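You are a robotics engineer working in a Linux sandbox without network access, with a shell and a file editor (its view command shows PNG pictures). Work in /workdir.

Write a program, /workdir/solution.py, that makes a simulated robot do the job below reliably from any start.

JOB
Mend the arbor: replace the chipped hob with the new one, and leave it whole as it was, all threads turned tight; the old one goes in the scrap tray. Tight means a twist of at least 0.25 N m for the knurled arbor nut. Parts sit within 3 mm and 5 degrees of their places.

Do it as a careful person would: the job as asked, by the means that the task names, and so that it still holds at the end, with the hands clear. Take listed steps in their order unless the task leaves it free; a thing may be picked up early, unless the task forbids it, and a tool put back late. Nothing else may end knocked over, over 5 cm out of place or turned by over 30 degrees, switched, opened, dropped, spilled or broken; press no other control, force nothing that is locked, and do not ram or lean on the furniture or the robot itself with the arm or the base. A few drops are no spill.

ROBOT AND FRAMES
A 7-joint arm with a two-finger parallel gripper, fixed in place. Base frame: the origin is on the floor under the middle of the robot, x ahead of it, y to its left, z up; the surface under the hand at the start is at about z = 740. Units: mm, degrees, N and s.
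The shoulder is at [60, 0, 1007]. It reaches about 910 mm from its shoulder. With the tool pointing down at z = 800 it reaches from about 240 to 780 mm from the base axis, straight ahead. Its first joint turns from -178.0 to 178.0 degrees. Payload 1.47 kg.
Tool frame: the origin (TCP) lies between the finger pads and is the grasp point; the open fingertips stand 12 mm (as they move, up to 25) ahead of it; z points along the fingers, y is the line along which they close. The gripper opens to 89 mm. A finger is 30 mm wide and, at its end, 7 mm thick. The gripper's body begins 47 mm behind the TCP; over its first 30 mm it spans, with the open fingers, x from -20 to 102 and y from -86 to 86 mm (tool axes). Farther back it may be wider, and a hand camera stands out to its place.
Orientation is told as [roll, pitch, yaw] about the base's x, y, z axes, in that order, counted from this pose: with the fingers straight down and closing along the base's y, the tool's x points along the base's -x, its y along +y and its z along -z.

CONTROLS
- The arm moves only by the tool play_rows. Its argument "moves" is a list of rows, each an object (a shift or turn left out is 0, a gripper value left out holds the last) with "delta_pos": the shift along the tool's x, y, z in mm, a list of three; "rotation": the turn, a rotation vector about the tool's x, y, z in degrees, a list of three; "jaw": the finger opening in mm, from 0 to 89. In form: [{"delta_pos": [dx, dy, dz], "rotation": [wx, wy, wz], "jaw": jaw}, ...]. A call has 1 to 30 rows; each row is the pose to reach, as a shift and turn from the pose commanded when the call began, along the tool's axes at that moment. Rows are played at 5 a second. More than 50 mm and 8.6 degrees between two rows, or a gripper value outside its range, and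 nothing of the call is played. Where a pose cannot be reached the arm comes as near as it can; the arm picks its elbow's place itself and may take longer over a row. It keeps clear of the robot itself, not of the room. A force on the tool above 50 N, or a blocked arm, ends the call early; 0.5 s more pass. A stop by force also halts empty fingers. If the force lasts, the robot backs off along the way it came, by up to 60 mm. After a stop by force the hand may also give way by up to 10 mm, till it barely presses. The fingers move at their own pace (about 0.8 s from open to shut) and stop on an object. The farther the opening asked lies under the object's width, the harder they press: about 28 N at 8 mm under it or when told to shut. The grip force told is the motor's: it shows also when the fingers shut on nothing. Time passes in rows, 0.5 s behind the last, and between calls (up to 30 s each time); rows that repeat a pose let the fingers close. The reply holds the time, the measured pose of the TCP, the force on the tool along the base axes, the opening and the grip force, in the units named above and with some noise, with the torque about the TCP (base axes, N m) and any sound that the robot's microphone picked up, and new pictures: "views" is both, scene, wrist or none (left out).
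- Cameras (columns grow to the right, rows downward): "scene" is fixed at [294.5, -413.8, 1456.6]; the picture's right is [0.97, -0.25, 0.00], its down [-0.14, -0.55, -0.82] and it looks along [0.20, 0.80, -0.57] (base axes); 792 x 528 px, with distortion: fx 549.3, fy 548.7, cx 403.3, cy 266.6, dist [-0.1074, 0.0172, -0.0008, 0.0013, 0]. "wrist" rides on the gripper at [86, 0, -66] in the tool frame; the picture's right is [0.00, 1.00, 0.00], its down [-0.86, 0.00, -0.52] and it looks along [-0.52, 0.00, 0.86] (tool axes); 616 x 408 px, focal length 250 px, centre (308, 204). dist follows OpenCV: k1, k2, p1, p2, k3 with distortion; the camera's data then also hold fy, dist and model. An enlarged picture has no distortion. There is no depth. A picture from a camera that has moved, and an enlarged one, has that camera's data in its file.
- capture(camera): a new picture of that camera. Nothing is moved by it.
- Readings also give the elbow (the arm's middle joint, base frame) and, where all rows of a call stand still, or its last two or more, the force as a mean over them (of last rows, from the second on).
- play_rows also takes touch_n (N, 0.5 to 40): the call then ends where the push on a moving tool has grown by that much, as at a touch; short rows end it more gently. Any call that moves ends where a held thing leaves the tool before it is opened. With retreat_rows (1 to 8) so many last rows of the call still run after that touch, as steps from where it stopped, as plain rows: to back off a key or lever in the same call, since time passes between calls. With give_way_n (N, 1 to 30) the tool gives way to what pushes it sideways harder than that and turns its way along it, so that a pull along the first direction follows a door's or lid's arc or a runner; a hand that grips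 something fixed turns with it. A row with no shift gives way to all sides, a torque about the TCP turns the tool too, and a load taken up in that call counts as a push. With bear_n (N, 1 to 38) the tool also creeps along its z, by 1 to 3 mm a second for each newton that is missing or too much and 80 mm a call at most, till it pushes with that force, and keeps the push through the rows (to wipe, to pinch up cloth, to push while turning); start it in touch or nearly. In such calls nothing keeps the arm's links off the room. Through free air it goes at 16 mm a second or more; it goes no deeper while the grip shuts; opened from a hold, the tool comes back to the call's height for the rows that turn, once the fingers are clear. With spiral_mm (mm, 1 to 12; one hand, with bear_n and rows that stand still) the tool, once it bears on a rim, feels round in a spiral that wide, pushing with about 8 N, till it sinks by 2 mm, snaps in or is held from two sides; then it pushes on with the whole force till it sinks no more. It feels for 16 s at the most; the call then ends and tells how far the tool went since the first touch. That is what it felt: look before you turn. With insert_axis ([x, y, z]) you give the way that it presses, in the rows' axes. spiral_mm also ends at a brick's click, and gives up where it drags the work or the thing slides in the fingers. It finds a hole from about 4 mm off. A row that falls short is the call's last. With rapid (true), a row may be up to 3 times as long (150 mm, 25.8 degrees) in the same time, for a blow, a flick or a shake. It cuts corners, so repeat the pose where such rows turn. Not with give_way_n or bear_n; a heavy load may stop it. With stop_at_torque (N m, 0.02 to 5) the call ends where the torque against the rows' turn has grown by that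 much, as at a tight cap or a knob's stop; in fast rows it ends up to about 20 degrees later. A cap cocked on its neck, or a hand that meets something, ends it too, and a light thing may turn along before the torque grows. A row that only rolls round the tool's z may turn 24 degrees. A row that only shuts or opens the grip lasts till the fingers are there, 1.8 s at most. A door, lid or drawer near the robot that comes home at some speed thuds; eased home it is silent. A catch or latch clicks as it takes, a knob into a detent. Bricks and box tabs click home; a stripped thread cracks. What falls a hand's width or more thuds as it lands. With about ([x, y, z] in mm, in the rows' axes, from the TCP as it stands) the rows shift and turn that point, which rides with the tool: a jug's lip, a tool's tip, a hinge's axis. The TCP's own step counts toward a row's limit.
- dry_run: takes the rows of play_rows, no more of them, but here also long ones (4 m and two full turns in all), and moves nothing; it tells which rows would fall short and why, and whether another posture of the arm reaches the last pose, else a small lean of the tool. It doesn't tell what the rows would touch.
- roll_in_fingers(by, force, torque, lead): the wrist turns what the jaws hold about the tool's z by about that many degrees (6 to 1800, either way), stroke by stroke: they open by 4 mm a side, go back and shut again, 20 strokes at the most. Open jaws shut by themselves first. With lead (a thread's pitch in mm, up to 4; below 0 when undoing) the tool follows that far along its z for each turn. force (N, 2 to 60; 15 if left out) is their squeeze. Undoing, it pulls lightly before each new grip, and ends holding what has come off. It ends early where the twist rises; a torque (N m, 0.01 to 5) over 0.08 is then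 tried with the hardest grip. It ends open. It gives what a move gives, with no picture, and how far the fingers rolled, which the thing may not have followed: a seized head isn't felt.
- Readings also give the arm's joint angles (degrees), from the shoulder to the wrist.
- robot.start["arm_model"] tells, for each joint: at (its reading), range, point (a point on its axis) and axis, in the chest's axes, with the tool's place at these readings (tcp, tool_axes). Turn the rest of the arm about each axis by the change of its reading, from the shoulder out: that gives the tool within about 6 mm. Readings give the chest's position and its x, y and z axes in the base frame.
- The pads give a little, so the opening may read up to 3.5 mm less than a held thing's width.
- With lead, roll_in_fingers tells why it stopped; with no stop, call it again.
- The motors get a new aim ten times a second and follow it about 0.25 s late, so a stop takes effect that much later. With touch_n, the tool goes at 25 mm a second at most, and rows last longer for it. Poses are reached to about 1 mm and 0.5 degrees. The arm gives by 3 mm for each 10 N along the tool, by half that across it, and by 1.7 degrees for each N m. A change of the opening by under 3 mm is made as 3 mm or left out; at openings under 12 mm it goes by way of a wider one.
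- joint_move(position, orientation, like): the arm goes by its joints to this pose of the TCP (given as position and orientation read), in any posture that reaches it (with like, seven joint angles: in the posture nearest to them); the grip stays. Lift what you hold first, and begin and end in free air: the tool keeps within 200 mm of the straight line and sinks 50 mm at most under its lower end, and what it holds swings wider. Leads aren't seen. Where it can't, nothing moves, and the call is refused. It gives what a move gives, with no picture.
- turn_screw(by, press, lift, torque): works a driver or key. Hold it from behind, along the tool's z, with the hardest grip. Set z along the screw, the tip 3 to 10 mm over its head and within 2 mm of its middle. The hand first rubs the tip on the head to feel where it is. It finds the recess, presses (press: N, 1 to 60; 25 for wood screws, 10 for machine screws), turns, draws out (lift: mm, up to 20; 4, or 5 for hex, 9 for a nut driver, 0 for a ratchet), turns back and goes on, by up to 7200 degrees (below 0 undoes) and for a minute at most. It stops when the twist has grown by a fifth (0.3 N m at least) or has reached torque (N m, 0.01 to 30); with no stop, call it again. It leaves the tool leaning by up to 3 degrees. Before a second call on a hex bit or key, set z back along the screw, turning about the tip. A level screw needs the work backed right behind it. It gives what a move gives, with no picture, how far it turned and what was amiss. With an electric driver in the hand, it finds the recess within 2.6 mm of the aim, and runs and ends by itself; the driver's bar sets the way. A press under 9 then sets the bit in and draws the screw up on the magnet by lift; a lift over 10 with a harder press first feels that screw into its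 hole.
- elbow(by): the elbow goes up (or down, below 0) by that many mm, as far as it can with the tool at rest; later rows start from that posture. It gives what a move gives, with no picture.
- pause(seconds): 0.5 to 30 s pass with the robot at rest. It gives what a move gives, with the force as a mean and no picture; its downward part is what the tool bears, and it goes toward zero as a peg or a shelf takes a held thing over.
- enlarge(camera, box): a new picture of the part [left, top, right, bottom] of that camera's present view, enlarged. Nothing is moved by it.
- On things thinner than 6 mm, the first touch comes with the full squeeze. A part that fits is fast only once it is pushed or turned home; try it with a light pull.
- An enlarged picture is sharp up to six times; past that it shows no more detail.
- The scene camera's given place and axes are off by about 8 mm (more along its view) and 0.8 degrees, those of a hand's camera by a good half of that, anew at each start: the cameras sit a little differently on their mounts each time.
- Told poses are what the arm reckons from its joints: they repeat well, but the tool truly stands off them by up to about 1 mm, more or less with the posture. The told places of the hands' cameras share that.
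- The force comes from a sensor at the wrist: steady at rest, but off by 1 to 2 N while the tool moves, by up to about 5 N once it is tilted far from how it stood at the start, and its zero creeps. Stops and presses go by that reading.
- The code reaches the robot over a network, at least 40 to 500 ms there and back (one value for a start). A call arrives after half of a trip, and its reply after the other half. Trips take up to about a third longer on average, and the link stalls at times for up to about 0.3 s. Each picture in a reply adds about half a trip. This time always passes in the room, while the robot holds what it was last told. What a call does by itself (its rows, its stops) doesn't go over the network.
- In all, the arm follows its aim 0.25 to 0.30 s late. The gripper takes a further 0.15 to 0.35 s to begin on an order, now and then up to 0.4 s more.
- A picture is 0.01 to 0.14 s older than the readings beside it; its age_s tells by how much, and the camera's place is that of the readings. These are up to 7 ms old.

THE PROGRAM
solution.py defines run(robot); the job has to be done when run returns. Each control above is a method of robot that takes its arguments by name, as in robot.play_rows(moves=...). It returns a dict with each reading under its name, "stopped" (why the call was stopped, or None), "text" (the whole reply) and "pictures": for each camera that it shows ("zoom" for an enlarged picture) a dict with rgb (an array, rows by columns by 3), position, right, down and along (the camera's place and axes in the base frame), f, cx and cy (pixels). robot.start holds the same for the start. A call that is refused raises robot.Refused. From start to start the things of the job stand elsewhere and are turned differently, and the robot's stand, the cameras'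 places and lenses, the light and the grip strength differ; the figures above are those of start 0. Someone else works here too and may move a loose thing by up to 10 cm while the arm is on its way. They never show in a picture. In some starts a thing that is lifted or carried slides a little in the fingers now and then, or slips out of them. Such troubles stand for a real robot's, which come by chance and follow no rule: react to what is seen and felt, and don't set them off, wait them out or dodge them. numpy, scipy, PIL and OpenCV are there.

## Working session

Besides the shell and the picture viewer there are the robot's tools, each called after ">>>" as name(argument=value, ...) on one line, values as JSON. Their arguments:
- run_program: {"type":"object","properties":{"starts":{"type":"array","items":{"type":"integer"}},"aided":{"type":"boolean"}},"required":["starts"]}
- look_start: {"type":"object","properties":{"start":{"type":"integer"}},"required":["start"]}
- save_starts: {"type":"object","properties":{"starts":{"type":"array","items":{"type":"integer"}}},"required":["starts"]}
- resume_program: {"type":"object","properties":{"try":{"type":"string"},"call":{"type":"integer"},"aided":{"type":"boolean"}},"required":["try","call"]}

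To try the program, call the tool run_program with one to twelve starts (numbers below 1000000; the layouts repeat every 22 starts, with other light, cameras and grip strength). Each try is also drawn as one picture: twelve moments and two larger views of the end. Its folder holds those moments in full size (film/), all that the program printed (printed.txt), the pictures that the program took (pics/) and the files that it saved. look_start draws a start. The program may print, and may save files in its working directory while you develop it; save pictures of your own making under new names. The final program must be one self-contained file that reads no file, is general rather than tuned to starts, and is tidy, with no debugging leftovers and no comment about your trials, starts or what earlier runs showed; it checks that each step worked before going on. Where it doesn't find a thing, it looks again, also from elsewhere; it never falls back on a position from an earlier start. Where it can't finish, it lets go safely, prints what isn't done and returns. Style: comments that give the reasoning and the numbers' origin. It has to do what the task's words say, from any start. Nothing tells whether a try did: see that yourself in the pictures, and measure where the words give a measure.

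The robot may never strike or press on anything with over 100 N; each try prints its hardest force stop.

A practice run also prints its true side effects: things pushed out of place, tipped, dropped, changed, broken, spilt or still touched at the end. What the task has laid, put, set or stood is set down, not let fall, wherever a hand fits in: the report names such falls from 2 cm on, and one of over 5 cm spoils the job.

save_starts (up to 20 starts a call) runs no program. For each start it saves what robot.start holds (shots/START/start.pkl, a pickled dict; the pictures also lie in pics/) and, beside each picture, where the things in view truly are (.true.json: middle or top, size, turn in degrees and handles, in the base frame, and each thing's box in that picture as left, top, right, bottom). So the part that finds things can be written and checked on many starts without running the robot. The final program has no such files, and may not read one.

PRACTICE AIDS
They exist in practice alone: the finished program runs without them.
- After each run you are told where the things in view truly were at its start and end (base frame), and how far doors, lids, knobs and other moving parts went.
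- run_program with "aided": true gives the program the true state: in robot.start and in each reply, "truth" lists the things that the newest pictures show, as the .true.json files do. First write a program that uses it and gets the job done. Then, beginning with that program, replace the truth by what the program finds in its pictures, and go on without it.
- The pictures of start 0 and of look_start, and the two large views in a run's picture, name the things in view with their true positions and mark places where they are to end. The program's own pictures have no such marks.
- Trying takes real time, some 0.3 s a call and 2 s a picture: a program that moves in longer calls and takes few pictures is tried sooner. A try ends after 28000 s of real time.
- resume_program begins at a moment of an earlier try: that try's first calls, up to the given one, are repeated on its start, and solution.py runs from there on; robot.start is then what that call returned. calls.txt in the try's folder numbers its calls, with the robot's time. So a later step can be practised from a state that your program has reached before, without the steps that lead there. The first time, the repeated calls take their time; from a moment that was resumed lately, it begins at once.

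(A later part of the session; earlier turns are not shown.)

>>> run_program(starts=[0,1,2,6,8,13], aided=true)

```text
start 0: the program ran to its end; ended at 268 s after 170 calls; force stops 0; side effects: arbor hob is still touched; picture: runs/008_start0/film.png
truly, at the start (base frame, mm): milling arbor middle [616.0, 318.0, 838.0], turned -99.0 degrees; short spacing ring middle [616.0, 318.0, 812.0], turned 171.0 degrees; hob middle [450.0, 509.0, 772.0], turned -128.0 degrees; long spacing ring middle [616.0, 318.0, 869.0], turned 171.0 degrees; running bush middle [616.0, 318.0, 895.0], turned 171.0 degrees; medium spacing ring middle [616.0, 318.0, 918.0], turned 171.0 degrees; knurled arbor nut middle [616.0, 318.0, 936.0], turned -99.0 degrees; chipped hob middle [616.0, 318.0, 838.0], turned 171.0 degrees; scrap tray top [593.0, 89.0, 744.0], turned -67.0 degrees
truly, at the end (base frame, mm): milling arbor middle [616.0, 318.0, 838.0], turned -99.0 degrees; short spacing ring middle [616.0, 318.0, 812.0], turned 172.0 degrees; hob middle [616.0, 318.0, 928.0], turned 174.0 degrees; long spacing ring middle [456.0, 91.0, 751.0], turned 172.0 degrees; running bush middle [388.0, 432.0, 755.0], turned 171.0 degrees; medium spacing ring middle [377.0, 349.0, 748.0], turned 172.0 degrees; knurled arbor nut middle [453.0, 381.0, 750.0], turned 15.0 degrees; chipped hob middle [592.0, 91.0, 764.0], turned 154.0 degrees; scrap tray top [593.0, 89.0, 744.0], turned -67.0 degrees; arbor leaflet middle [844.0, 393.0, 873.0], turned -84.0 degrees; urethane spring middle [425.0, 162.0, 770.0], turned -97.0 degrees; scrap tray middle [593.0, 89.0, 755.0], turned -67.0 degrees; arbor parts board middle [539.0, 612.0, 746.0], turned -75.0 degrees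; drill chuck middle [712.0, -68.0, 757.0], turned -179.0 degrees
[612.7 316.6 945.9] c[ 0.3 -0.2 -1.8] o[-0.2, 48.2, -155.8] F[-0.5 -0.2  2. ] T[-0.07, -0.04, 0.09] 53.2/27.3 t252.5 
down p[612.7 316.7 945.5] c[0. 0. 0.] o[0.0, 48.3, -155.4] F[ 0.5  0.5 -1. ] T[-0.13, -0.06, 0.14] 53.2/28.2 t253.6 stopped in row 2: touch
   bottom 912.2
press p[612.6 316.6 945.4] c[ 0.1  0.1 -2.9] o[-0.1, 48.5, -155.5] F[-0.4 -0.6  3.2] T[-0.15, 0.03, 0.15] 53.2/27.6 t254.6 
wig1.0 p[612.7 316.5 943.4] c[ 0.   0.1 -0.9] o[-0.5, 48.2, -155.1] F[ 0.5  0.4 -0.2] T[-0.08, -0.07, 0.04] 53.2/27.2 t255.4 
down p[612.6 316.6 939.5] c[0. 0. 0.] o[-0.2, 48.1, -154.6] F[-1.8 -0.1 -6. ] T[-0.12, 0.0, -0.04] 53.2/27.2 t256.5 stopped in row 2: touch
   bottom 906.2
press p[612.9 316.7 940.2] c[-0.3 -0.1 -3.7] o[0.0, 47.9, -154.6] F[-1.2  0.  -2.5] T[-0.05, -0.04, 0.02] 53.2/27.2 t257.6 
wig1.0 p[612.9 316.5 940. ] c[-0.3  0.  -3.5] o[-0.6, 48.1, -154.2] F[-0.9  0.  -3.7] T[-0.06, 0.0, -0.03] 53.2/27.6 t258.4 
wig2.0 p[612.9 316.5 939.9] c[-0.2 -0.  -3.4] o[-0.6, 48.0, -153.2] F[-1.3  0.1 -3.4] T[-0.07, 0.03, -0.04] 53.2/28.1 t259.3 
wig3.0 p[612.8 316.5 940.1] c[-0.1 -0.1 -3.6] o[-0.3, 48.1, -152.1] F[-1.6  0.3 -3.8] T[-0.02, 0.0, -0.03] 53.2/27.7 t260.1 
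wig4.0 p[612.8 316.6 940.3] c[-0.1 -0.2 -3.8] o[-0.4, 48.2, -151.4] F[-3.   0.  -4.8] T[0.11, -0.01, -0.12] 53.2/27.2 t260.9 
wig5.0 p[612.9 316.6 940.4] c[-0.2 -0.3 -3.9] o[-0.7, 48.2, -150.9] F[-5.  -0.2 -5.2] T[0.15, 0.02, -0.29] 53.2/27.4 t261.8 
wig6.0 p[613.1 316.9 940.6] c[-0.3 -0.6 -4.1] o[-0.2, 47.9, -149.6] F[-4.6 -0.3 -5.6] T[0.11, 0.05, -0.32] 53.2/28.2 t262.6 
wig7.0 p[613.4 317.  940.7] c[-0.6 -0.8 -4.2] o[-0.2, 47.7, -149.1] F[-4.2  2.3 -6.9] T[-0.1, -0.12, -0.78] 53.2/27.6 t263.6 
wig8.0 p[613.6 317.1 940.9] c[-0.8 -1.  -4.4] o[0.1, 47.8, -148.1] F[-2.7  2.2 -6.8] T[0.13, 0.11, -0.73] 53.2/28.2 t264.4 
ABORT no key
[('milling arbor', [616.0, 318.0, 838.0], -99.0, 0), ('short spacing ring', [616.0, 318.0, 812.0], 172.0, 0), ('hob', [616.0, 318.0, 928.0], 174.0, 0), ('long spacing ring', [456.0, 91.0, 751.0], 172.0, 0), ('running bush', [388.0, 432.0, 755.0], 171.0, 0), ('medium spacing ring', [377.0, 349.0, 748.0], 172.0, 0), ('knurled arbor nut', [453.0, 381.0, 750.0], 15.0, 0), ('chipped hob', [592.0, 91.0, 764.0], 154.0, 0), ('arbor leaflet', [844.0, 393.0, 873.0], -84.0, 0), ('urethane spring', [425.0, 162.0, 770.0], -97.0, 0), ('scrap tray', [593.0, 89.0, 755.0], -67.0, 0), ('arbor parts board', [539.0, 612.0, 746.0], -75.0, 0), ('drill chuck', [712.0, -68.0, 757.0], -179.0, 0)]

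start 1: the program ran to its end; ended at 410 s after 261 calls; force stops 0; side effects: none; picture: runs/008_start1/film.png
truly, at the start (base frame, mm): milling arbor middle [617.0, -236.0, 838.0], turned -81.0 degrees; short spacing ring middle [618.0, -236.0, 812.0], turned -171.0 degrees; hob middle [629.0, -46.0, 772.0], turned -33.0 degrees; long spacing ring middle [618.0, -236.0, 869.0], turned -171.0 degrees; running bush middle [618.0, -236.0, 895.0], turned -171.0 degrees; medium spacing ring middle [618.0, -236.0, 918.0], turned -171.0 degrees; knurled arbor nut middle [617.0, -236.0, 936.0], turned -81.0 degrees; chipped hob middle [617.0, -236.0, 838.0], turned -171.0 degrees; scrap tray top [564.0, -451.0, 744.0], turned -104.0 degrees
truly, at the end (base frame, mm): milling arbor middle [618.0, -236.0, 838.0], turned -81.0 degrees; short spacing ring middle [618.0, -235.0, 812.0], turned -171.0 degrees; hob middle [618.0, -236.0, 838.0], turned -171.0 degrees; long spacing ring middle [617.0, -236.0, 869.0], turned -169.0 degrees; running bush middle [618.0, -236.0, 895.0], turned -171.0 degrees; medium spacing ring middle [618.0, -236.0, 918.0], turned -172.0 degrees; knurled arbor nut middle [618.0, -236.0, 936.0], turned 39.0 degrees; chipped hob middle [564.0, -452.0, 764.0], turned 175.0 degrees; scrap tray top [564.0, -451.0, 744.0], turned -104.0 degrees; arbor leaflet middle [883.0, -225.0, 873.0], turned -97.0 degrees; urethane spring middle [414.0, -342.0, 770.0], turned -110.0 degrees; scrap tray middle [564.0, -451.0, 755.0], turned -104.0 degrees; arbor parts board middle [637.0, 21.0, 746.0], turned -100.0 degrees
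-236.4  958.9] c[ 0.   0.  -1.5] o[0.0, 0.0, -37.9] F[ 2.3 -1.1  1. ] T[-0.05, 0.03, -0.01] 37.6/25.4 t348.5 
do up p[ 617.7 -236.1  957.5] c[ 0.1 -0.3 -1.4] o[-0.1, -0.1, 2.3] F[ 0.5 -0.4  2.8] T[-0.02, 0.05, 0.01] 37.6/25.7 t352.0 
do up p[ 617.3 -235.9  955. ] c[ 0.5 -0.5 -0.3] o[-0.1, -0.1, 2.2] F[0.  0.3 0.1] T[-0.01, 0.04, -0.01] 36.3/27.4 t361.3 
do up p[ 617.1 -236.2  954. ] c[ 0.7 -0.2 -0.6] o[0.0, -0.1, 2.3] F[-1.2 -0.9  2.4] T[-0.01, 0.03, 0.0] 37.6/25.5 t370.5 
do up p[ 617.7 -236.   952.1] c[ 0.1 -0.4 -0. ] o[-0.1, -0.2, 2.4] F[-0.3  0.4  0.2] T[0.04, -0.04, 0.03] 37.6/25.0 t379.0 
do up p[ 617.1 -236.   950.7] c[ 0.7 -0.4  0. ] o[-0.1, 0.0, 2.4] F[-0.4  0.2  0.7] T[-0.18, -0.14, -0.04] 36.8/22.8 t387.8 
do up p[ 617.4 -236.1  950.3] c[0. 0. 0.] o[0.0, 0.1, 120.9] F[0.1 1.2 0.4] T[-0.01, 0.04, -0.39] 36.8/22.5 t395.5 stopped in row 11: the torque grew by the amount asked; the commanded pose is now the measured one
   | joint angles: [-31.3, 27.7, 11.0, 82.9, -5.5, 69.8, 39.5] ; joints allow a turn about the tool's z of: [140.0, -230.0] ; stopped in row 11: the torque grew by the amount asked; the commanded pose is now the measured one
      T knurled arbor nut ([618.0, -236.0, 936.0], 45.0, 0)
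back p[ 617.4 -235.9  950.3] c[ 0.  -0.2  0. ] o[0.1, 0.2, -178.9] F[1.5 0.  0.4] T[-0.14, -0.02, -0.09] 36.8/22.2 t398.6 
tight p[ 617.5 -235.9  950.3] c[-0.1 -0.2  0. ] o[0.0, 0.2, 178.9] F[ 0.2 -0.2  0.2] T[0.04, 0.05, 0.43] 36.3/22.3 t399.7 
tight p[ 617.5 -236.   950.3] c[-0.1 -0.1  0. ] o[0.0, 0.2, 176.2] F[0.8 0.1 0.3] T[0.0, -0.11, 0.41] 36.3/27.5 t400.8 
tight p[ 617.5 -236.   950.3] c[-0.1 -0.1  0. ] o[0.0, 0.2, 173.2] F[ 0.1 -0.5  0. ] T[0.06, 0.02, 0.56] 36.8/27.7 t401.9 
open p[ 617.5 -236.   950.4] c[-0.1 -0.1 -0.1] o[0.0, 0.2, 172.1] F[0.2 0.1 0.2] T[-0.06, 0.05, -0.01] 56.1/0.2 t403.1 
      T knurled arbor nut ([618.0, -236.0, 936.0], 39.0, 0)
      T milling arbor ([618.0, -236.0, 838.0], -81.0, 0)
grip p[ 617.6 -236.   950.4] c[-0.2 -0.1 -0.1] o[0.0, 0.2, 172.1] F[0.3 0.4 0.5] T[0.03, 0.14, 0.08] 36.8/22.8 t405.0 
loosen p[ 617.6 -236.   950.4] c[-0.2 -0.1 -0.1] o[0.0, 0.2, 172.5] F[0.6 0.7 0.5] T[-0.06, 0.06, -0.37] 36.8/22.8 t405.9 
loosen p[ 617.6 -236.   950.4] c[-0.2 -0.1 -0.1] o[0.0, 0.2, 173.4] F[0.5 0.5 0.3] T[-0.01, 0.04, -0.43] 36.8/22.4 t406.8 
loosen p[ 617.6 -236.   950.4] c[-0.2 -0.1 -0.1] o[0.0, 0.2, 174.1] F[0.1 0.9 0.2] T[-0.09, 0.03, -0.47] 36.8/22.6 t407.7 
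      T knurled arbor nut ([618.0, -236.0, 936.0], 39.0, 0)

start 2: the program ran to its end; ended at 289 s after 163 calls; force stops 0; side effects: arbor hob is still touched; picture: runs/008_start2/film.png
truly, at the start (base frame, mm): milling arbor middle [378.0, -574.0, 838.0], turned -140.0 degrees; short spacing ring middle [379.0, -575.0, 812.0], turned 130.0 degrees; hob middle [308.0, -418.0, 760.0], turned -166.0 degrees; long spacing ring middle [379.0, -575.0, 869.0], turned 130.0 degrees; running bush middle [379.0, -575.0, 895.0], turned 130.0 degrees; medium spacing ring middle [379.0, -575.0, 918.0], turned 130.0 degrees; knurled arbor nut middle [378.0, -574.0, 936.0], turned -140.0 degrees; chipped hob middle [378.0, -574.0, 838.0], turned 130.0 degrees; scrap tray top [241.0, -726.0, 744.0], turned -150.0 degrees
truly, at the end (base frame, mm): milling arbor middle [379.0, -574.0, 838.0], turned -140.0 degrees; short spacing ring middle [379.0, -574.0, 812.0], turned 130.0 degrees; hob middle [378.0, -575.0, 926.0], turned 127.0 degrees; long spacing ring middle [97.0, -494.0, 751.0], turned 130.0 degrees; running bush middle [245.0, -365.0, 755.0], turned 130.0 degrees; medium spacing ring middle [325.0, -340.0, 748.0], turned 129.0 degrees; knurled arbor nut middle [385.0, -396.0, 750.0], turned 176.0 degrees; chipped hob middle [241.0, -726.0, 764.0], turned 104.0 degrees; scrap tray top [241.0, -726.0, 744.0], turned -150.0 degrees; scrap tray middle [241.0, -726.0, 755.0], turned -150.0 degrees; arbor leaflet middle [601.0, -716.0, 873.0], turned -130.0 degrees; urethane spring middle [144.0, -550.0, 770.0], turned -143.0 degrees; arbor parts board middle [534.0, -310.0, 746.0], turned -140.0 degrees; drill chuck middle [174.0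, -917.0, 757.0], turned 135.0 degrees
7.0, 131.4] F[ 0.9 -0.2  1.1] T[-0.04, 0.03, -0.15] 53.2/28.2 t270.6 
down p[ 375.9 -572.7  946.6] c[0. 0. 0.] o[-1.4, 47.0, 131.2] F[ 1.3 -0.4 -2. ] T[-0.1, -0.04, -0.22] 53.2/27.3 t271.9 stopped in row 2: touch
   bottom 913.3
press p[ 375.9 -572.7  946.6] c[ 0.  0. -3.] o[-1.4, 47.0, 131.2] F[0.4 1.3 2.1] T[0.02, 0.0, -0.24] 53.2/27.9 t273.1 
wig-1.0 p[ 375.7 -572.8  943.9] c[ 0.2  0.1 -0.3] o[-1.5, 47.0, 130.2] F[ 1.1 -0.4 -2.4] T[-0.08, -0.03, -0.15] 53.2/27.8 t274.2 
down p[ 376.2 -572.9  940.5] c[0. 0. 0.] o[-1.6, 47.0, 130.0] F[ 2.4 -1.1 -7.3] T[-0.14, -0.01, -0.22] 53.2/27.6 t275.6 stopped in row 3: touch
   bottom 907.2
press p[ 376.2 -572.9  940.5] c[ 0.  0. -3.] o[-1.5, 47.1, 130.1] F[-0.2  2.2 -4.3] T[-0.03, -0.1, -0.25] 53.2/28.1 t276.9 
wig-1.0 p[ 375.9 -572.8  940. ] c[ 0.3 -0.1 -2.5] o[-1.7, 46.8, 129.2] F[ 0.7  0.2 -4.3] T[0.01, 0.06, -0.07] 53.2/28.4 t277.9 
wig-2.0 p[ 376.  -572.8  940. ] c[ 0.2 -0.  -2.5] o[-1.6, 46.8, 128.3] F[ 0.1  0.6 -4.4] T[0.01, 0.03, -0.04] 53.2/27.3 t279.0 
wig-3.0 p[ 375.9 -572.8  940. ] c[ 0.4 -0.  -2.5] o[-1.4, 46.7, 127.5] F[-0.4  0.7 -4.4] T[-0.09, 0.09, -0.03] 53.2/28.2 t280.2 
wig-4.0 p[ 376.  -572.7  940. ] c[ 0.3 -0.1 -2.5] o[-0.9, 46.7, 127.2] F[-2.   3.3 -4.5] T[-0.17, 0.14, 0.14] 53.2/28.1 t281.3 
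wig-5.0 p[ 375.9 -572.6  940.3] c[ 0.4 -0.1 -2.8] o[-0.7, 46.9, 126.4] F[-2.2  3.  -4.1] T[-0.22, 0.26, 0.22] 53.2/27.5 t282.3 
wig-6.0 p[ 376.  -572.7  940.3] c[ 0.3 -0.  -2.8] o[-0.6, 46.7, 126.1] F[-3.3  3.3 -3.7] T[-0.16, 0.32, 0.59] 53.2/28.0 t283.4 
wig-7.0 p[ 376.2 -572.9  940.4] c[ 0.1  0.2 -2.9] o[-0.5, 46.6, 125.4] F[-2.7  2.8 -4.2] T[-0.31, 0.28, 0.72] 53.2/28.1 t284.4 
wig-8.0 p[ 376.2 -572.7  940.4] c[ 0.2  0.  -2.9] o[-0.4, 46.9, 124.5] F[-2.7  0.2 -4.5] T[-0.2, 0.16, 0.91] 53.2/28.4 t285.4 
ABORT no key
[('milling arbor', [379.0, -574.0, 838.0], -140.0, 0), ('short spacing ring', [379.0, -574.0, 812.0], 130.0, 0), ('hob', [378.0, -575.0, 926.0], 127.0, 0), ('long spacing ring', [97.0, -494.0, 751.0], 130.0, 0), ('running bush', [245.0, -365.0, 755.0], 130.0, 0), ('medium spacing ring', [325.0, -340.0, 748.0], 129.0, 0), ('knurled arbor nut', [385.0, -396.0, 750.0], 176.0, 0), ('chipped hob', [241.0, -726.0, 764.0], 104.0, 0), ('scrap tray', [241.0, -726.0, 755.0], -150.0, 0), ('arbor leaflet', [601.0, -716.0, 873.0], -130.0, 0), ('urethane spring', [144.0, -550.0, 770.0], -143.0, 0), ('arbor parts board', [534.0, -310.0, 746.0], -140.0, 0), ('drill chuck', [174.0, -917.0, 757.0], 135.0, 0)]

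start 6: the program crashed; ended at 348 s after 203 calls; force stops 0; side effects: arbor top is still touched; picture: runs/008_start6/film.png
truly, at the start (base frame, mm): milling arbor middle [533.0, 406.0, 838.0], turned -21.0 degrees; short spacing ring middle [533.0, 406.0, 812.0], turned -111.0 degrees; hob middle [234.0, 444.0, 760.0], turned 40.0 degrees; long spacing ring middle [533.0, 406.0, 869.0], turned -111.0 degrees; running bush middle [533.0, 406.0, 895.0], turned -111.0 degrees; medium spacing ring middle [533.0, 406.0, 918.0], turned -111.0 degrees; knurled arbor nut middle [533.0, 406.0, 936.0], turned -21.0 degrees; chipped hob middle [533.0, 406.0, 838.0], turned -111.0 degrees; scrap tray top [669.0, 225.0, 744.0], turned -55.0 degrees
truly, at the end (base frame, mm): milling arbor middle [533.0, 406.0, 838.0], turned -21.0 degrees; short spacing ring middle [533.0, 406.0, 812.0], turned -111.0 degrees; hob middle [533.0, 406.0, 838.0], turned -110.0 degrees; long spacing ring middle [495.0, 275.0, 751.0], turned 79.0 degrees; running bush middle [377.0, 492.0, 763.0], turned -107.0 degrees; medium spacing ring middle [545.0, 239.0, 952.0], turned -112.0 degrees; knurled arbor nut middle [361.0, 435.0, 750.0], turned -43.0 degrees; chipped hob middle [669.0, 224.0, 764.0], turned -124.0 degrees; scrap tray top [669.0, 225.0, 744.0], turned -55.0 degrees; urethane spring middle [480.0, 198.0, 770.0], turned -64.0 degrees; scrap tray middle [669.0, 225.0, 755.0], turned -55.0 degrees; drill chuck middle [846.0, 156.0, 757.0], turned -147.0 degrees; arbor leaflet middle [710.0, 622.0, 873.0], turned -54.0 degrees
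] c[69.4 10.5  0.2] o[-0.2, 0.6, -137.9] F[-0.1  0.6 -0.6] T[-0.1, -0.03, 0.01] 67.7/0.1 t332.0 
   | mean force: [-0.13, 0.58, -0.6] ; joint angles: [-116.9, -57.0, 134.1, 52.6, -142.3, -81.9, 165.9] ; joints allow a turn about the tool's z of: [10.0, -350.0] ; heard: thud
MISMATCH p[432.  390.3 974.5] c[70.1 11.1  0.5] o[-0.1, 0.8, -137.9] F[-0.1  0.6  0.3] T[-0.08, -0.02, 0.0] 67.7/0.0 t334.2 
      T running bush ([377.0, 492.0, 763.0], -107.0, 21)
      T medium spacing ring ([553.0, 189.0, 748.0], -111.0, 0)
grip medium spacing ring p[553.1 189.5 766.8] c[-0.1 -0.4 -0.1] o[0.2, 0.0, -139.5] F[-0.2  0.4  0.7] T[-0.1, -0.04, 0.01] 35.5/26.4 t341.6 
lift p[553.1 188.1 972.9] c[-0.   0.7 -0.3] o[0.0, -0.2, -139.5] F[-0.2  0.8 -0.5] T[-0.12, -0.03, 0.0] 35.5/26.3 t343.4 
INSERT medium spacing ring err [1.8 1.7 0. ] dang -4.3
MISMATCH p[550.3 221.  972.5] c[-15.5 186.7   0.1] o[-0.1, 0.3, -140.0] F[-0.2  0.4 -0.3] T[-0.08, -0.02, 0.0] 35.5/26.1 t345.1 
MISMATCH p[547.3 229.1 971. ] c[-12.5 178.6  -0.5] o[-0.1, 0.2, -139.9] F[ 0.   0.8 -0.4] T[-0.11, 0.01, 0.0] 35.5/26.2 t346.1 
hover medium spacing ring p[544.6 239.6 970.5] c[ -6.1 114.5   0.1] o[0.3, 0.7, -140.4] F[-0.2  0.5 -0.3] T[-0.07, -0.02, 0.0] 35.5/26.6 t347.4 
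Traceback (most recent call last):
  File "solution.py", line 100, in run
    try: job(robot,a)
         ~~~^^^^^^^^^
  File "solution.py", line 196, in job
    if n!=NUT: insert(n,tool(ra+wrap(key-t['yaw'])),lambda B,R,z:B+UP*(z+GZ[n]))
               ~~~~~~^^^^^^^^^^^^^^^^^^^^^^^^^^^^^^^^^^^^^^^^^^^^^^^^^^^^^^^^^^^
  File "solution.py", line 170, in insert
    a.fly([*at(B,R,0)[:2],a.cp[2]],R); a.settle(at(B,R,944),R); a.log('hover '+n); a.zoom(at(A,R,944)+UP*5,40,'hover_'+n.split()[0]); see(n); held(n); W=a.F.copy()
                                                                                   ~~~~~~^^^^^^^^^^^^^^^^^^^^^^^^^^^^^^^^^^^^^^^^^^^
  File "solution.py", line 74, in zoom
    rep=s.r.enlarge(camera='wrist',box=[int(max(0,u-w)),int(max(0,v-h)),int(min(616,u+w)),int(min(408,v+h))])
Refused: -93 is not a number from 0 to 616

start 8: the program ran to its end; ended at 274 s after 162 calls; force stops 0; side effects: arbor hob is still touched; picture: runs/008_start8/film.png
truly, at the start (base frame, mm): milling arbor middle [631.0, 274.0, 838.0], turned -79.0 degrees; short spacing ring middle [631.0, 274.0, 812.0], turned -169.0 degrees; hob middle [488.0, 474.0, 772.0], turned -167.0 degrees; long spacing ring middle [631.0, 274.0, 869.0], turned -169.0 degrees; running bush middle [631.0, 274.0, 895.0], turned -169.0 degrees; medium spacing ring middle [631.0, 274.0, 918.0], turned -169.0 degrees; knurled arbor nut middle [631.0, 274.0, 936.0], turned -79.0 degrees; chipped hob middle [631.0, 274.0, 838.0], turned -169.0 degrees; scrap tray top [652.0, 74.0, 744.0], turned -91.0 degrees; urethane spring middle [475.0, 123.0, 770.0], turned -97.0 degrees
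truly, at the end (base frame, mm): milling arbor middle [631.0, 273.0, 838.0], turned -79.0 degrees; short spacing ring middle [631.0, 273.0, 812.0], turned -169.0 degrees; hob middle [631.0, 273.0, 917.0], turned -172.0 degrees; long spacing ring middle [369.0, 331.0, 751.0], turned -169.0 degrees; running bush middle [408.0, 151.0, 755.0], turned -169.0 degrees; medium spacing ring middle [533.0, 75.0, 748.0], turned -169.0 degrees; knurled arbor nut middle [441.0, 375.0, 750.0], turned -112.0 degrees; chipped hob middle [653.0, 72.0, 764.0], turned -173.0 degrees; scrap tray top [652.0, 74.0, 744.0], turned -91.0 degrees; urethane spring middle [475.0, 123.0, 770.0], turned -97.0 degrees; scrap tray middle [652.0, 74.0, 755.0], turned -91.0 degrees; arbor leaflet middle [917.0, 315.0, 873.0], turned -83.0 degrees; arbor parts board middle [588.0, 526.0, 746.0], turned -65.0 degrees; drill chuck middle [760.0, -110.0, 757.0], turned -179.0 degrees
  bottom 910.7
press p[625.6 274.3 944. ] c[ 0.  0. -3.] o[-1.2, 50.4, -166.7] F[-3.2 -0.1  0.3] T[0.08, 0.19, -0.18] 53.1/27.2 t256.4 
yield p[625.6 274.3 944. ] c[-0.9 -0.1 -3. ] o[-1.1, 50.5, -166.7] F[0.2 0.1 2.1] T[0.05, 0.01, -0.21] 53.1/28.1 t257.6 
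wig-1.0 p[625.6 274.2 939.7] c[-0.9  0.1  1.3] o[-0.9, 50.5, -167.2] F[ 4.2  0.5 -5. ] T[0.04, -0.2, -0.01] 53.1/27.5 t258.6 
down p[625.6 274.2 928.2] c[0. 0. 0.] o[-0.8, 50.6, -167.2] F[ 5.2  0.6 -6.6] T[0.02, -0.17, 0.01] 53.1/27.5 t260.1 stopped in row 4: touch
   bottom 894.9
press p[625.5 274.2 928.2] c[ 0.1  0.  -3. ] o[-0.8, 50.7, -167.1] F[ 4.5  1.2 -2.4] T[-0.03, -0.13, -0.08] 53.1/27.8 t261.4 
yield p[625.4 274.5 927.2] c[ 1.2 -0.1 -2. ] o[-0.7, 50.4, -167.1] F[ 0.2 -0.4 -5.8] T[0.01, -0.08, 0.0] 53.1/28.1 t262.7 
wig-1.0 p[625.6 274.2 929.3] c[ 1.   0.3 -4.1] o[-0.8, 50.3, -167.8] F[-0.1 -0.3 -5.1] T[0.0, -0.03, -0.01] 53.1/27.1 t263.6 
wig-2.0 p[625.6 274.5 928.2] c[ 1.   0.1 -3. ] o[-0.7, 50.2, -168.8] F[-0.5 -0.9 -4.9] T[0.04, -0.05, 0.06] 53.1/27.8 t264.6 
wig-3.0 p[625.5 274.5 928.4] c[ 1.2  0.2 -3.2] o[-0.6, 50.2, -169.7] F[-0.6 -0.8 -4.2] T[-0.02, -0.03, 0.04] 53.1/27.6 t265.6 
wig-4.0 p[625.4 274.4 928.4] c[ 1.3  0.4 -3.2] o[-0.3, 50.3, -170.4] F[-1.6 -1.8 -4.1] T[-0.1, -0.05, 0.09] 53.1/27.6 t266.6 
wig-5.0 p[625.3 274.4 928.4] c[ 1.4  0.4 -3.2] o[0.0, 50.6, -170.8] F[-0.8 -1.2 -4.6] T[-0.3, -0.21, 0.24] 53.1/27.9 t267.6 
wig-6.0 p[625.5 274.4 928.6] c[ 1.2  0.5 -3.4] o[-0.3, 50.5, -171.7] F[-0.2 -1.9 -4.6] T[-0.43, -0.17, 0.3] 53.1/27.7 t268.6 
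wig-7.0 p[625.3 274.4 928.6] c[ 1.4  0.6 -3.4] o[-0.1, 50.6, -172.2] F[ 0.5 -3.6 -4.9] T[-0.35, -0.16, 0.65] 53.1/27.7 t269.6 
wig-8.0 p[625.1 274.5 928.6] c[ 1.6  0.6 -3.4] o[-0.1, 50.6, -173.0] F[-0.1 -3.7 -5.2] T[-0.26, -0.04, 0.8] 53.1/28.3 t270.7 
ABORT no key
[('milling arbor', [631.0, 273.0, 838.0], -79.0, 0), ('short spacing ring', [631.0, 273.0, 812.0], -169.0, 0), ('hob', [631.0, 273.0, 917.0], -172.0, 0), ('long spacing ring', [369.0, 331.0, 751.0], -169.0, 0), ('running bush', [408.0, 151.0, 755.0], -169.0, 0), ('medium spacing ring', [533.0, 75.0, 748.0], -169.0, 0), ('knurled arbor nut', [441.0, 375.0, 750.0], -112.0, 0), ('chipped hob', [653.0, 72.0, 764.0], -173.0, 0), ('urethane spring', [475.0, 123.0, 770.0], -97.0, 0), ('scrap tray', [652.0, 74.0, 755.0], -91.0, 0), ('arbor leaflet', [917.0, 315.0, 873.0], -83.0, 0), ('arbor parts board', [588.0, 526.0, 746.0], -65.0, 0), ('drill chuck', [760.0, -110.0, 757.0], -179.0, 0)]

start 13: the program ran to its end; ended at 313 s after 183 calls; force stops 0; side effects: arbor long is still touched; picture: runs/008_start13/film.png
truly, at the start (base frame, mm): milling arbor middle [534.0, 43.0, 838.0], turned -85.0 degrees; short spacing ring middle [535.0, 43.0, 812.0], turned -175.0 degrees; hob middle [482.0, 206.0, 772.0], turned 76.0 degrees; long spacing ring middle [535.0, 43.0, 869.0], turned -175.0 degrees; running bush middle [535.0, 43.0, 895.0], turned -175.0 degrees; medium spacing ring middle [535.0, 43.0, 918.0], turned -175.0 degrees; knurled arbor nut middle [534.0, 43.0, 936.0], turned -85.0 degrees; chipped hob middle [534.0, 43.0, 838.0], turned -175.0 degrees; scrap tray top [616.0, -140.0, 744.0], turned -73.0 degrees; urethane spring middle [449.0, -119.0, 770.0], turned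 -97.0 degrees
truly, at the end (base frame, mm): milling arbor middle [534.0, 43.0, 838.0], turned -85.0 degrees; short spacing ring middle [534.0, 43.0, 812.0], turned -175.0 degrees; hob middle [534.0, 43.0, 838.0], turned -173.0 degrees; long spacing ring middle [534.0, 43.0, 925.0], turned -171.0 degrees; running bush middle [393.0, -60.0, 755.0], turned -175.0 degrees; medium spacing ring middle [388.0, 141.0, 748.0], turned -175.0 degrees; knurled arbor nut middle [361.0, 25.0, 750.0], turned -123.0 degrees; chipped hob middle [617.0, -141.0, 764.0], turned 166.0 degrees; scrap tray top [616.0, -140.0, 744.0], turned -73.0 degrees; urethane spring middle [449.0, -119.0, 770.0], turned -97.0 degrees; scrap tray middle [616.0, -140.0, 755.0], turned -73.0 degrees; arbor parts board middle [582.0, 300.0, 746.0], turned -91.0 degrees; arbor leaflet middle [880.0, 52.0, 873.0], turned -82.0 degrees
.7
hover long spacing ring p[534.1  41.4 980.1] c[-0.6  0.8 -0.4] o[-0.1, 0.0, -177.5] F[-0.3  0.2 -1.2] T[-0.04, -0.03, -0.01] 35.5/26.6 t292.9 
      T long spacing ring ([533.0, 42.0, 956.0], -174.0, 1)
down p[533.6  41.4 958.9] c[0. 0. 0.] o[-0.2, 0.1, -177.9] F[ 0.5  0.6 -0.7] T[0.01, 0.0, 0.0] 35.5/26.4 t295.9 stopped in row 7: touch
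   bottom 923.4
press p[533.8  41.9 955.6] c[-0.2 -0.5  0.3] o[-0.3, 0.3, -177.9] F[ 2.5  2.1 -0.1] T[0.02, -0.05, 0.0] 35.5/27.0 t297.1 
down p[534.5  42.3 950.3] c[0. 0. 0.] o[-0.3, 0.2, -177.9] F[ 2.7  2.4 -3. ] T[0.04, -0.11, 0.0] 35.5/27.1 t298.4 stopped in row 3: touch
   bottom 914.8
press p[534.5  42.3 949.8] c[ 0.   0.  -2.5] o[-0.3, 0.2, -177.9] F[2.4 2.3 1.4] T[0.03, -0.03, 0.0] 35.5/26.3 t299.6 
yield p[534.5  42.4 949.9] c[ 0.7  0.4 -2.6] o[-0.3, 0.2, -177.9] F[2.3 2.4 1.4] T[0.0, -0.03, 0.0] 35.5/26.7 t300.8 
wig1.0 p[534.7  42.3 949.2] c[ 0.5  0.5 -1.9] o[-0.1, 0.0, -176.8] F[1.9 2.4 0.7] T[0.02, -0.09, -0.03] 35.5/26.4 t301.9 
wig2.0 p[534.7  42.1 949.2] c[ 0.5  0.8 -1.9] o[-0.5, 0.2, -176.0] F[2.3 2.6 0.1] T[0.12, 0.01, -0.25] 35.5/26.7 t302.9 
wig3.0 p[534.8  42.2 949.1] c[ 0.4  0.7 -1.8] o[-0.5, -0.1, -175.4] F[2.1 2.9 0.2] T[0.12, -0.04, -0.26] 35.5/26.6 t304.0 
wig4.0 p[534.7  42.5 949. ] c[ 0.5  0.4 -1.7] o[-0.2, 0.0, -174.3] F[1.8 2.5 0.1] T[0.05, -0.03, -0.2] 35.5/26.2 t305.1 
wig5.0 p[534.6  42.5 948.9] c[ 0.6  0.4 -1.6] o[-0.3, -0.2, -173.1] F[ 2.4  2.4 -0.1] T[0.14, 0.03, -0.3] 35.5/26.4 t306.1 
wig6.0 p[534.4  42.4 948.9] c[ 0.8  0.5 -1.6] o[-0.3, 0.2, -172.5] F[2.1 2.2 0.2] T[0.17, 0.0, -0.27] 35.5/26.3 t307.2 
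wig7.0 p[534.2  42.4 948.8] c[ 1.   0.6 -1.5] o[-0.3, -0.1, -171.4] F[ 2.2  2.4 -0.1] T[0.15, -0.03, -0.29] 35.5/26.6 t308.2 
wig8.0 p[533.8  42.2 949. ] c[ 1.4  0.8 -1.7] o[-0.5, 0.0, -170.4] F[1.8 2.3 0.1] T[0.13, -0.02, -0.28] 35.5/26.9 t309.2 
ABORT no key
[('milling arbor', [534.0, 43.0, 838.0], -85.0, 0), ('short spacing ring', [534.0, 43.0, 812.0], -175.0, 0), ('hob', [534.0, 43.0, 838.0], -173.0, 0), ('long spacing ring', [534.0, 43.0, 925.0], -171.0, 1), ('running bush', [393.0, -60.0, 755.0], -175.0, 0), ('medium spacing ring', [388.0, 141.0, 748.0], -175.0, 0), ('knurled arbor nut', [361.0, 25.0, 750.0], -123.0, 0), ('chipped hob', [617.0, -141.0, 764.0], 166.0, 0), ('urethane spring', [449.0, -119.0, 770.0], -97.0, 0), ('scrap tray', [616.0, -140.0, 755.0], -73.0, 0), ('arbor parts board', [582.0, 300.0, 746.0], -91.0, 0), ('arbor leaflet', [880.0, 52.0, 873.0], -82.0, 0)]
```

```bash
cd /workdir; grep -H "ABORT\|MOVED\|MISMATCH" runs/008*/printed.txt | cut -c1-250
```

```text
runs/008_start0/printed.txt:MISMATCH p[590.8  85.3 883.4] c[-1.5  3.1 -0.1] o[-0.4, 48.3, -171.1] F[ 0.5 -0.9 -4.3] T[0.0, -0.04, -0.01] 53.2/27.3 t201.8 
runs/008_start0/printed.txt:ABORT no key
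runs/008_start1/printed.txt:MISMATCH p[ 563.2 -447.2  978.7] c[-2.  -1.3 -0.4] o[-0.3, 47.9, 138.2] F[ 0.5  0.4 -3.5] T[0.0, 0.05, -0.05] 53.1/27.0 t181.4 
runs/008_start13/printed.txt:ABORT no key
runs/008_start2/printed.txt:ABORT no key
runs/008_start6/printed.txt:MISMATCH p[533.5 404.2 973.3] c[-0.5  1.8 -1.3] o[0.1, 0.0, -139.6] F[0.  0.1 0.4] T[-0.02, 0.0, 0.0] 55.5/0.0 t158.1 
runs/008_start6/printed.txt:MISMATCH p[484.5 323.7 981.3] c[48.4 82.2  0.3] o[-0.1, 0.3, -136.4] F[-0.2  0.6 -0.5] T[-0.1, -0.02, 0.0] 35.5/26.4 t300.0 
runs/008_start6/printed.txt:MISMATCH p[484.1 325.  982.5] c[48.8 80.9 -3. ] o[-0.1, 0.3, -136.4] F[-0.1  0.5 -0.9] T[-0.08, -0.02, 0.0] 35.5/27.1 t301.0 
runs/008_start6/printed.txt:MISMATCH p[485.2 324.9 975.9] c[33.1 56.7 -0.9] o[0.0, 0.4, -136.4] F[0.  0.4 0.3] T[-0.06, 0.0, 0.0] 55.9/0.1 t310.5 
runs/008_start6/printed.txt:MISMATCH p[426.2 391.3 973.2] c[106.7  14.7   1.9] o[-0.2, 0.4, -137.9] F[-0.3  0.4 -3.4] T[-0.07, -0.03, 0.01] 48.1/26.3 t324.2 
runs/008_start6/printed.txt:MISMATCH p[430.2 390.9 973.1] c[102.7  15.1  -0.1] o[-0.2, 0.4, -137.9] F[ 0.1  0.3 -3.1] T[-0.05, 0.0, 0.0] 48.1/26.2 t325.2 
runs/008_start6/printed.txt:MISMATCH p[432.  390.3 974.5] c[70.1 11.1  0.5] o[-0.1, 0.8, -137.9] F[-0.1  0.6  0.3] T[-0.08, -0.02, 0.0] 67.7/0.0 t334.2 
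runs/008_start6/printed.txt:MISMATCH p[550.3 221.  972.5] c[-15.5 186.7   0.1] o[-0.1, 0.3, -140.0] F[-0.2  0.4 -0.3] T[-0.08, -0.02, 0.0] 35.5/26.1 t345.1 
runs/008_start6/printed.txt:MISMATCH p[547.3 229.1 971. ] c[-12.5 178.6  -0.5] o[-0.1, 0.2, -139.9] F[ 0.   0.8 -0.4] T[-0.11, 0.01, 0.0] 35.5/26.2 t346.1 
runs/008_start8/printed.txt:ABORT no key
```

```bash
cd /workdir && ls -la . dev runs && cat dev/base.py
```

```text
.:
total 52
drwxr-xr-x  7 agent agent  4096 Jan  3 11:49 .
drwxr-xr-x 22 root  root   4096 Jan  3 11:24 ..
drwxr-xr-x  2 agent agent  4096 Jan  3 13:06 dev
-rw-r--r--  1 agent agent   579 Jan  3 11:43 list.py
-rw-r--r--  1 agent agent   922 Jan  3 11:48 list2.py
drwxr-xr-x  2 agent agent  4096 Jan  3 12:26 pics
drwxr-xr-x 14 agent agent  4096 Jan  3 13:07 runs
drwxr-xr-x 42 agent agent  4096 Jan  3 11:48 shots
-rw-r--r--  1 agent agent 14034 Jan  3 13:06 solution.py
drwxr-xr-x  3 agent agent  4096 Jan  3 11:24 start0

dev:
total 60
drwxr-xr-x 2 agent agent 4096 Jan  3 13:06 .
drwxr-xr-x 7 agent agent 4096 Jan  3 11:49 ..
-rw-r--r-- 1 agent agent 4904 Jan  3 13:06 base.py
-rw-r--r-- 1 agent agent 1406 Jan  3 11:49 e1.py
-rw-r--r-- 1 agent agent 1170 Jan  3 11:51 e2.py
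-rw-r--r-- 1 agent agent 1695 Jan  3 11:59 e3.py
-rw-r--r-- 1 agent agent 1291 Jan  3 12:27 e4.py
-rw-r--r-- 1 agent agent 6680 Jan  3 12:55 e5.py
-rw-r--r-- 1 agent agent 9130 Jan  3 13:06 e6.py
-rw-r--r-- 1 agent agent  478 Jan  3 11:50 mont.py
-rw-r--r-- 1 agent agent  394 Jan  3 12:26 ov.py

runs:
total 56
drwxr-xr-x 14 agent agent 4096 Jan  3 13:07 .
drwxr-xr-x  7 agent agent 4096 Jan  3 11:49 ..
drwxr-xr-x  4 agent agent 4096 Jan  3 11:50 003_start0
drwxr-xr-x  4 agent agent 4096 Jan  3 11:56 004_start0
drwxr-xr-x  4 agent agent 4096 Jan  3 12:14 005_start0
drwxr-xr-x  4 agent agent 4096 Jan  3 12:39 006_start0
drwxr-xr-x  4 agent agent 4096 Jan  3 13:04 007_start0
drwxr-xr-x  4 agent agent 4096 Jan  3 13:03 007_start1
drwxr-xr-x  4 agent agent 4096 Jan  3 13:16 008_start0
drwxr-xr-x  4 agent agent 4096 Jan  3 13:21 008_start1
drwxr-xr-x  4 agent agent 4096 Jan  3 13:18 008_start13
drwxr-xr-x  4 agent agent 4096 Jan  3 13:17 008_start2
drwxr-xr-x  4 agent agent 4096 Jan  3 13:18 008_start6
drwxr-xr-x  4 agent agent 4096 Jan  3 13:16 008_start8
import numpy as np, json, pickle, time, re
from scipy.spatial.transform import Rotation as Rot
np.set_printoptions(precision=1,suppress=True,linewidth=200)
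R0=np.diag([-1.,1.,-1.]); UP=np.array([0,0,1.])
def rot_of(o): return Rot.from_euler('xyz',o,degrees=True).as_matrix()@R0
def rv(v): return Rot.from_rotvec(v,degrees=True).as_matrix()
def vec(R): return Rot.from_matrix(R).as_rotvec(degrees=True)
def Rz(a): return rv([0,0,a])
def Ry(a): return rv([0,a,0])
def wrap(a): return (a+180)%360-180
def az(v): return np.degrees(np.arctan2(v[1],v[0]))
def hdir(a): return Rz(a)[:,0]
def radial(p): return az([p[0]-60,p[1]])
def tool(a,tilt=0): return Rz(a)@Ry(-tilt)@Rz(180)@R0
def split(R):
    z=R[:,2]; ax=np.cross(-UP,z); s=np.linalg.norm(ax); sw=ax/max(s,1e-9)*np.degrees(np.arctan2(s,-z[2]))
    return sw, az((rv(sw).T@R)[:,0])
class Stop(Exception): pass
class Arm:
    def __init__(s,robot):
        s.r=robot; s.take(robot.start); s.cp=s.p.copy(); s.cR=s.R.copy(); s.q=True
    def take(s,rep):
        s.rep=rep; s.p=np.array(rep['position'],float); s.R=rot_of(rep['orientation']); s.F=np.array(rep.get('mean force',rep['force'])); s.T=np.array(rep['wrist_torque']); return rep
    def log(s,tag):
        rep=s.rep; print(f"{tag} p{s.p} c{s.cp-s.p} o{rep['orientation']} F{s.F} T{rep['wrist_torque']} {rep['opening']}/{rep['grasp_force']} t{rep['time']}",(rep['stopped'] or '')[:150].replace('the force on the tool changed by as much as was asked; the commanded pose now lies on the row','touch').split("'s line")[0])
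    def play(s,poses,tag=None,free=False,**kw):
        rows=[]
        for q in poses:
            row={'delta_pos':[float(x) for x in s.cR.T@(q[0]-s.cp)],'rotation':[float(x) for x in (q[3] if len(q)>3 else vec(s.cR.T@q[1]))]}
            if len(q)>2 and q[2] is not None: row['jaw']=float(q[2])
            rows.append(row)
        rep=s.take(s.r.play_rows(moves=rows,**kw))
        if rep['stopped'] or 'bear_n' in kw or 'give_way_n' in kw: s.cp,s.cR=s.p.copy(),s.R.copy()
        else:
            s.cp,s.cR=np.array(poses[-1][0],float),poses[-1][1]
            if free:
                k=1 if np.linalg.norm(s.cp-s.p)>2 else 0.3
                if k==1: s.log('MISMATCH')
                s.cp=s.cp+k*(s.p-s.cp); s.cR=rv(k*vec(s.R@s.cR.T))@s.cR
        if tag or rep['stopped']: s.log(tag)
        if rep['stopped'] and not any(k in kw for k in ('touch_n','bear_n','stop_at_torque')) or 'limit' in (rep['stopped'] or ''): txt(rep); raise Stop(rep['stopped'])
        if 'sound' in rep['text'] or 'heard' in rep['text']: txt(rep)
        return rep
    def go(s,p,R=None,step=45,ang=8,jaw=None,hold=0,tag=None,**kw):
        p=np.array(p,float); R=s.cR if R is None else R
        sw0,a0=split(s.cR); sw1,a1=split(R)
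        j7=s.rep['joint angles'][6]+s.rep['joint angles'][4]*0
        r0=radial(s.cp); a0=r0-j7+wrap(a0-(r0-j7)); r1=r0+wrap(radial(p)-r0); a1=r1+wrap(a1-r1)
        if np.linalg.norm(vec(s.cR.T@R))<30: a1=a0+wrap(a1-a0)
        n=int(max(1,np.ceil(np.linalg.norm(p-s.cp)/step),np.ceil(np.hypot(np.linalg.norm(sw1-sw0),a1-a0)*1.05/ang)))
        P=[(s.cp+(p-s.cp)*t,rv(sw0+(sw1-sw0)*t)@tool(a0+(a1-a0)*t),jaw) for t in np.arange(1,n+1)/n]; P+=[P[-1]]*hold
        for i in range(0,len(P),20):
            rep=s.play(P[i:i+20],tag=tag,**kw)
            if rep['stopped']: break
        return rep
    def settle(s,p,R=None,tol=0.7):
        R=s.cR if R is None else R
        s.go(p,R,step=20,free=True)
        for k in range(1):
            e=np.array(p)-s.p
            if np.linalg.norm(e)<tol: break
            s.go(s.cp+e*0.7,rv(0.7*vec(R@s.R.T))@s.cR)
    def fly(s,p,R=None,**kw): return s.go(p,R,free=True,**kw)
    def jaw(s,j,tag=None): return s.play([(s.cp,s.cR,j)],tag=tag)
    def roll(s,deg,dz=0,step=24,tag=None,pre=None,post=None,**kw):
        n=int(np.ceil(abs(deg)/step))
        P=[(s.cp+UP*dz*t,s.cR@Rz(deg*t),None,[0,0,deg*t]) for t in np.arange(1,n+1)/n]
        if pre is not None: P=[(s.cp,s.cR,pre)]+P
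        if post is not None: P=P+[P[-1][:2]+(post,P[-1][3])]
        return s.play(P,tag=tag,**kw)
    def zoom(s,P,rad,name):
        Rt=s.R; c=s.p+Rt@[86,0,-66]; d=Rt.T@(np.array(P)-c); z=d@[-.5165,0,.8562]; u=308+250*d[1]/z; v=204+250*(d@[-.8562,0,-.5165])/z
        h=250*rad/z; w=h*616/408
        rep=s.r.enlarge(camera='wrist',box=[int(max(0,u-w)),int(max(0,v-h)),int(min(616,u+w)),int(min(408,v+h))])
        s.keep(rep['pictures']['zoom'],name,rep)
    def keep(s,pic,name,rep):
        s.n=getattr(s,'n',0)+1
        pickle.dump(dict(pic,truth=rep.get('truth'),p=s.p,R=s.R,opening=s.rep['opening']),open(f'v_{s.n:02d}_{name}.pkl','wb'))
def truth(rep,name):
    for t in rep.get('truth',[]):
        if t['name']==name and ('centre' in t): return t
def txt(rep):
    print('   |',' ; '.join(l for l in rep['text'].split('\n') if not re.match('chest|elbow|time|position|orientation|force|wrist_t|opening|grasp',l)))
```

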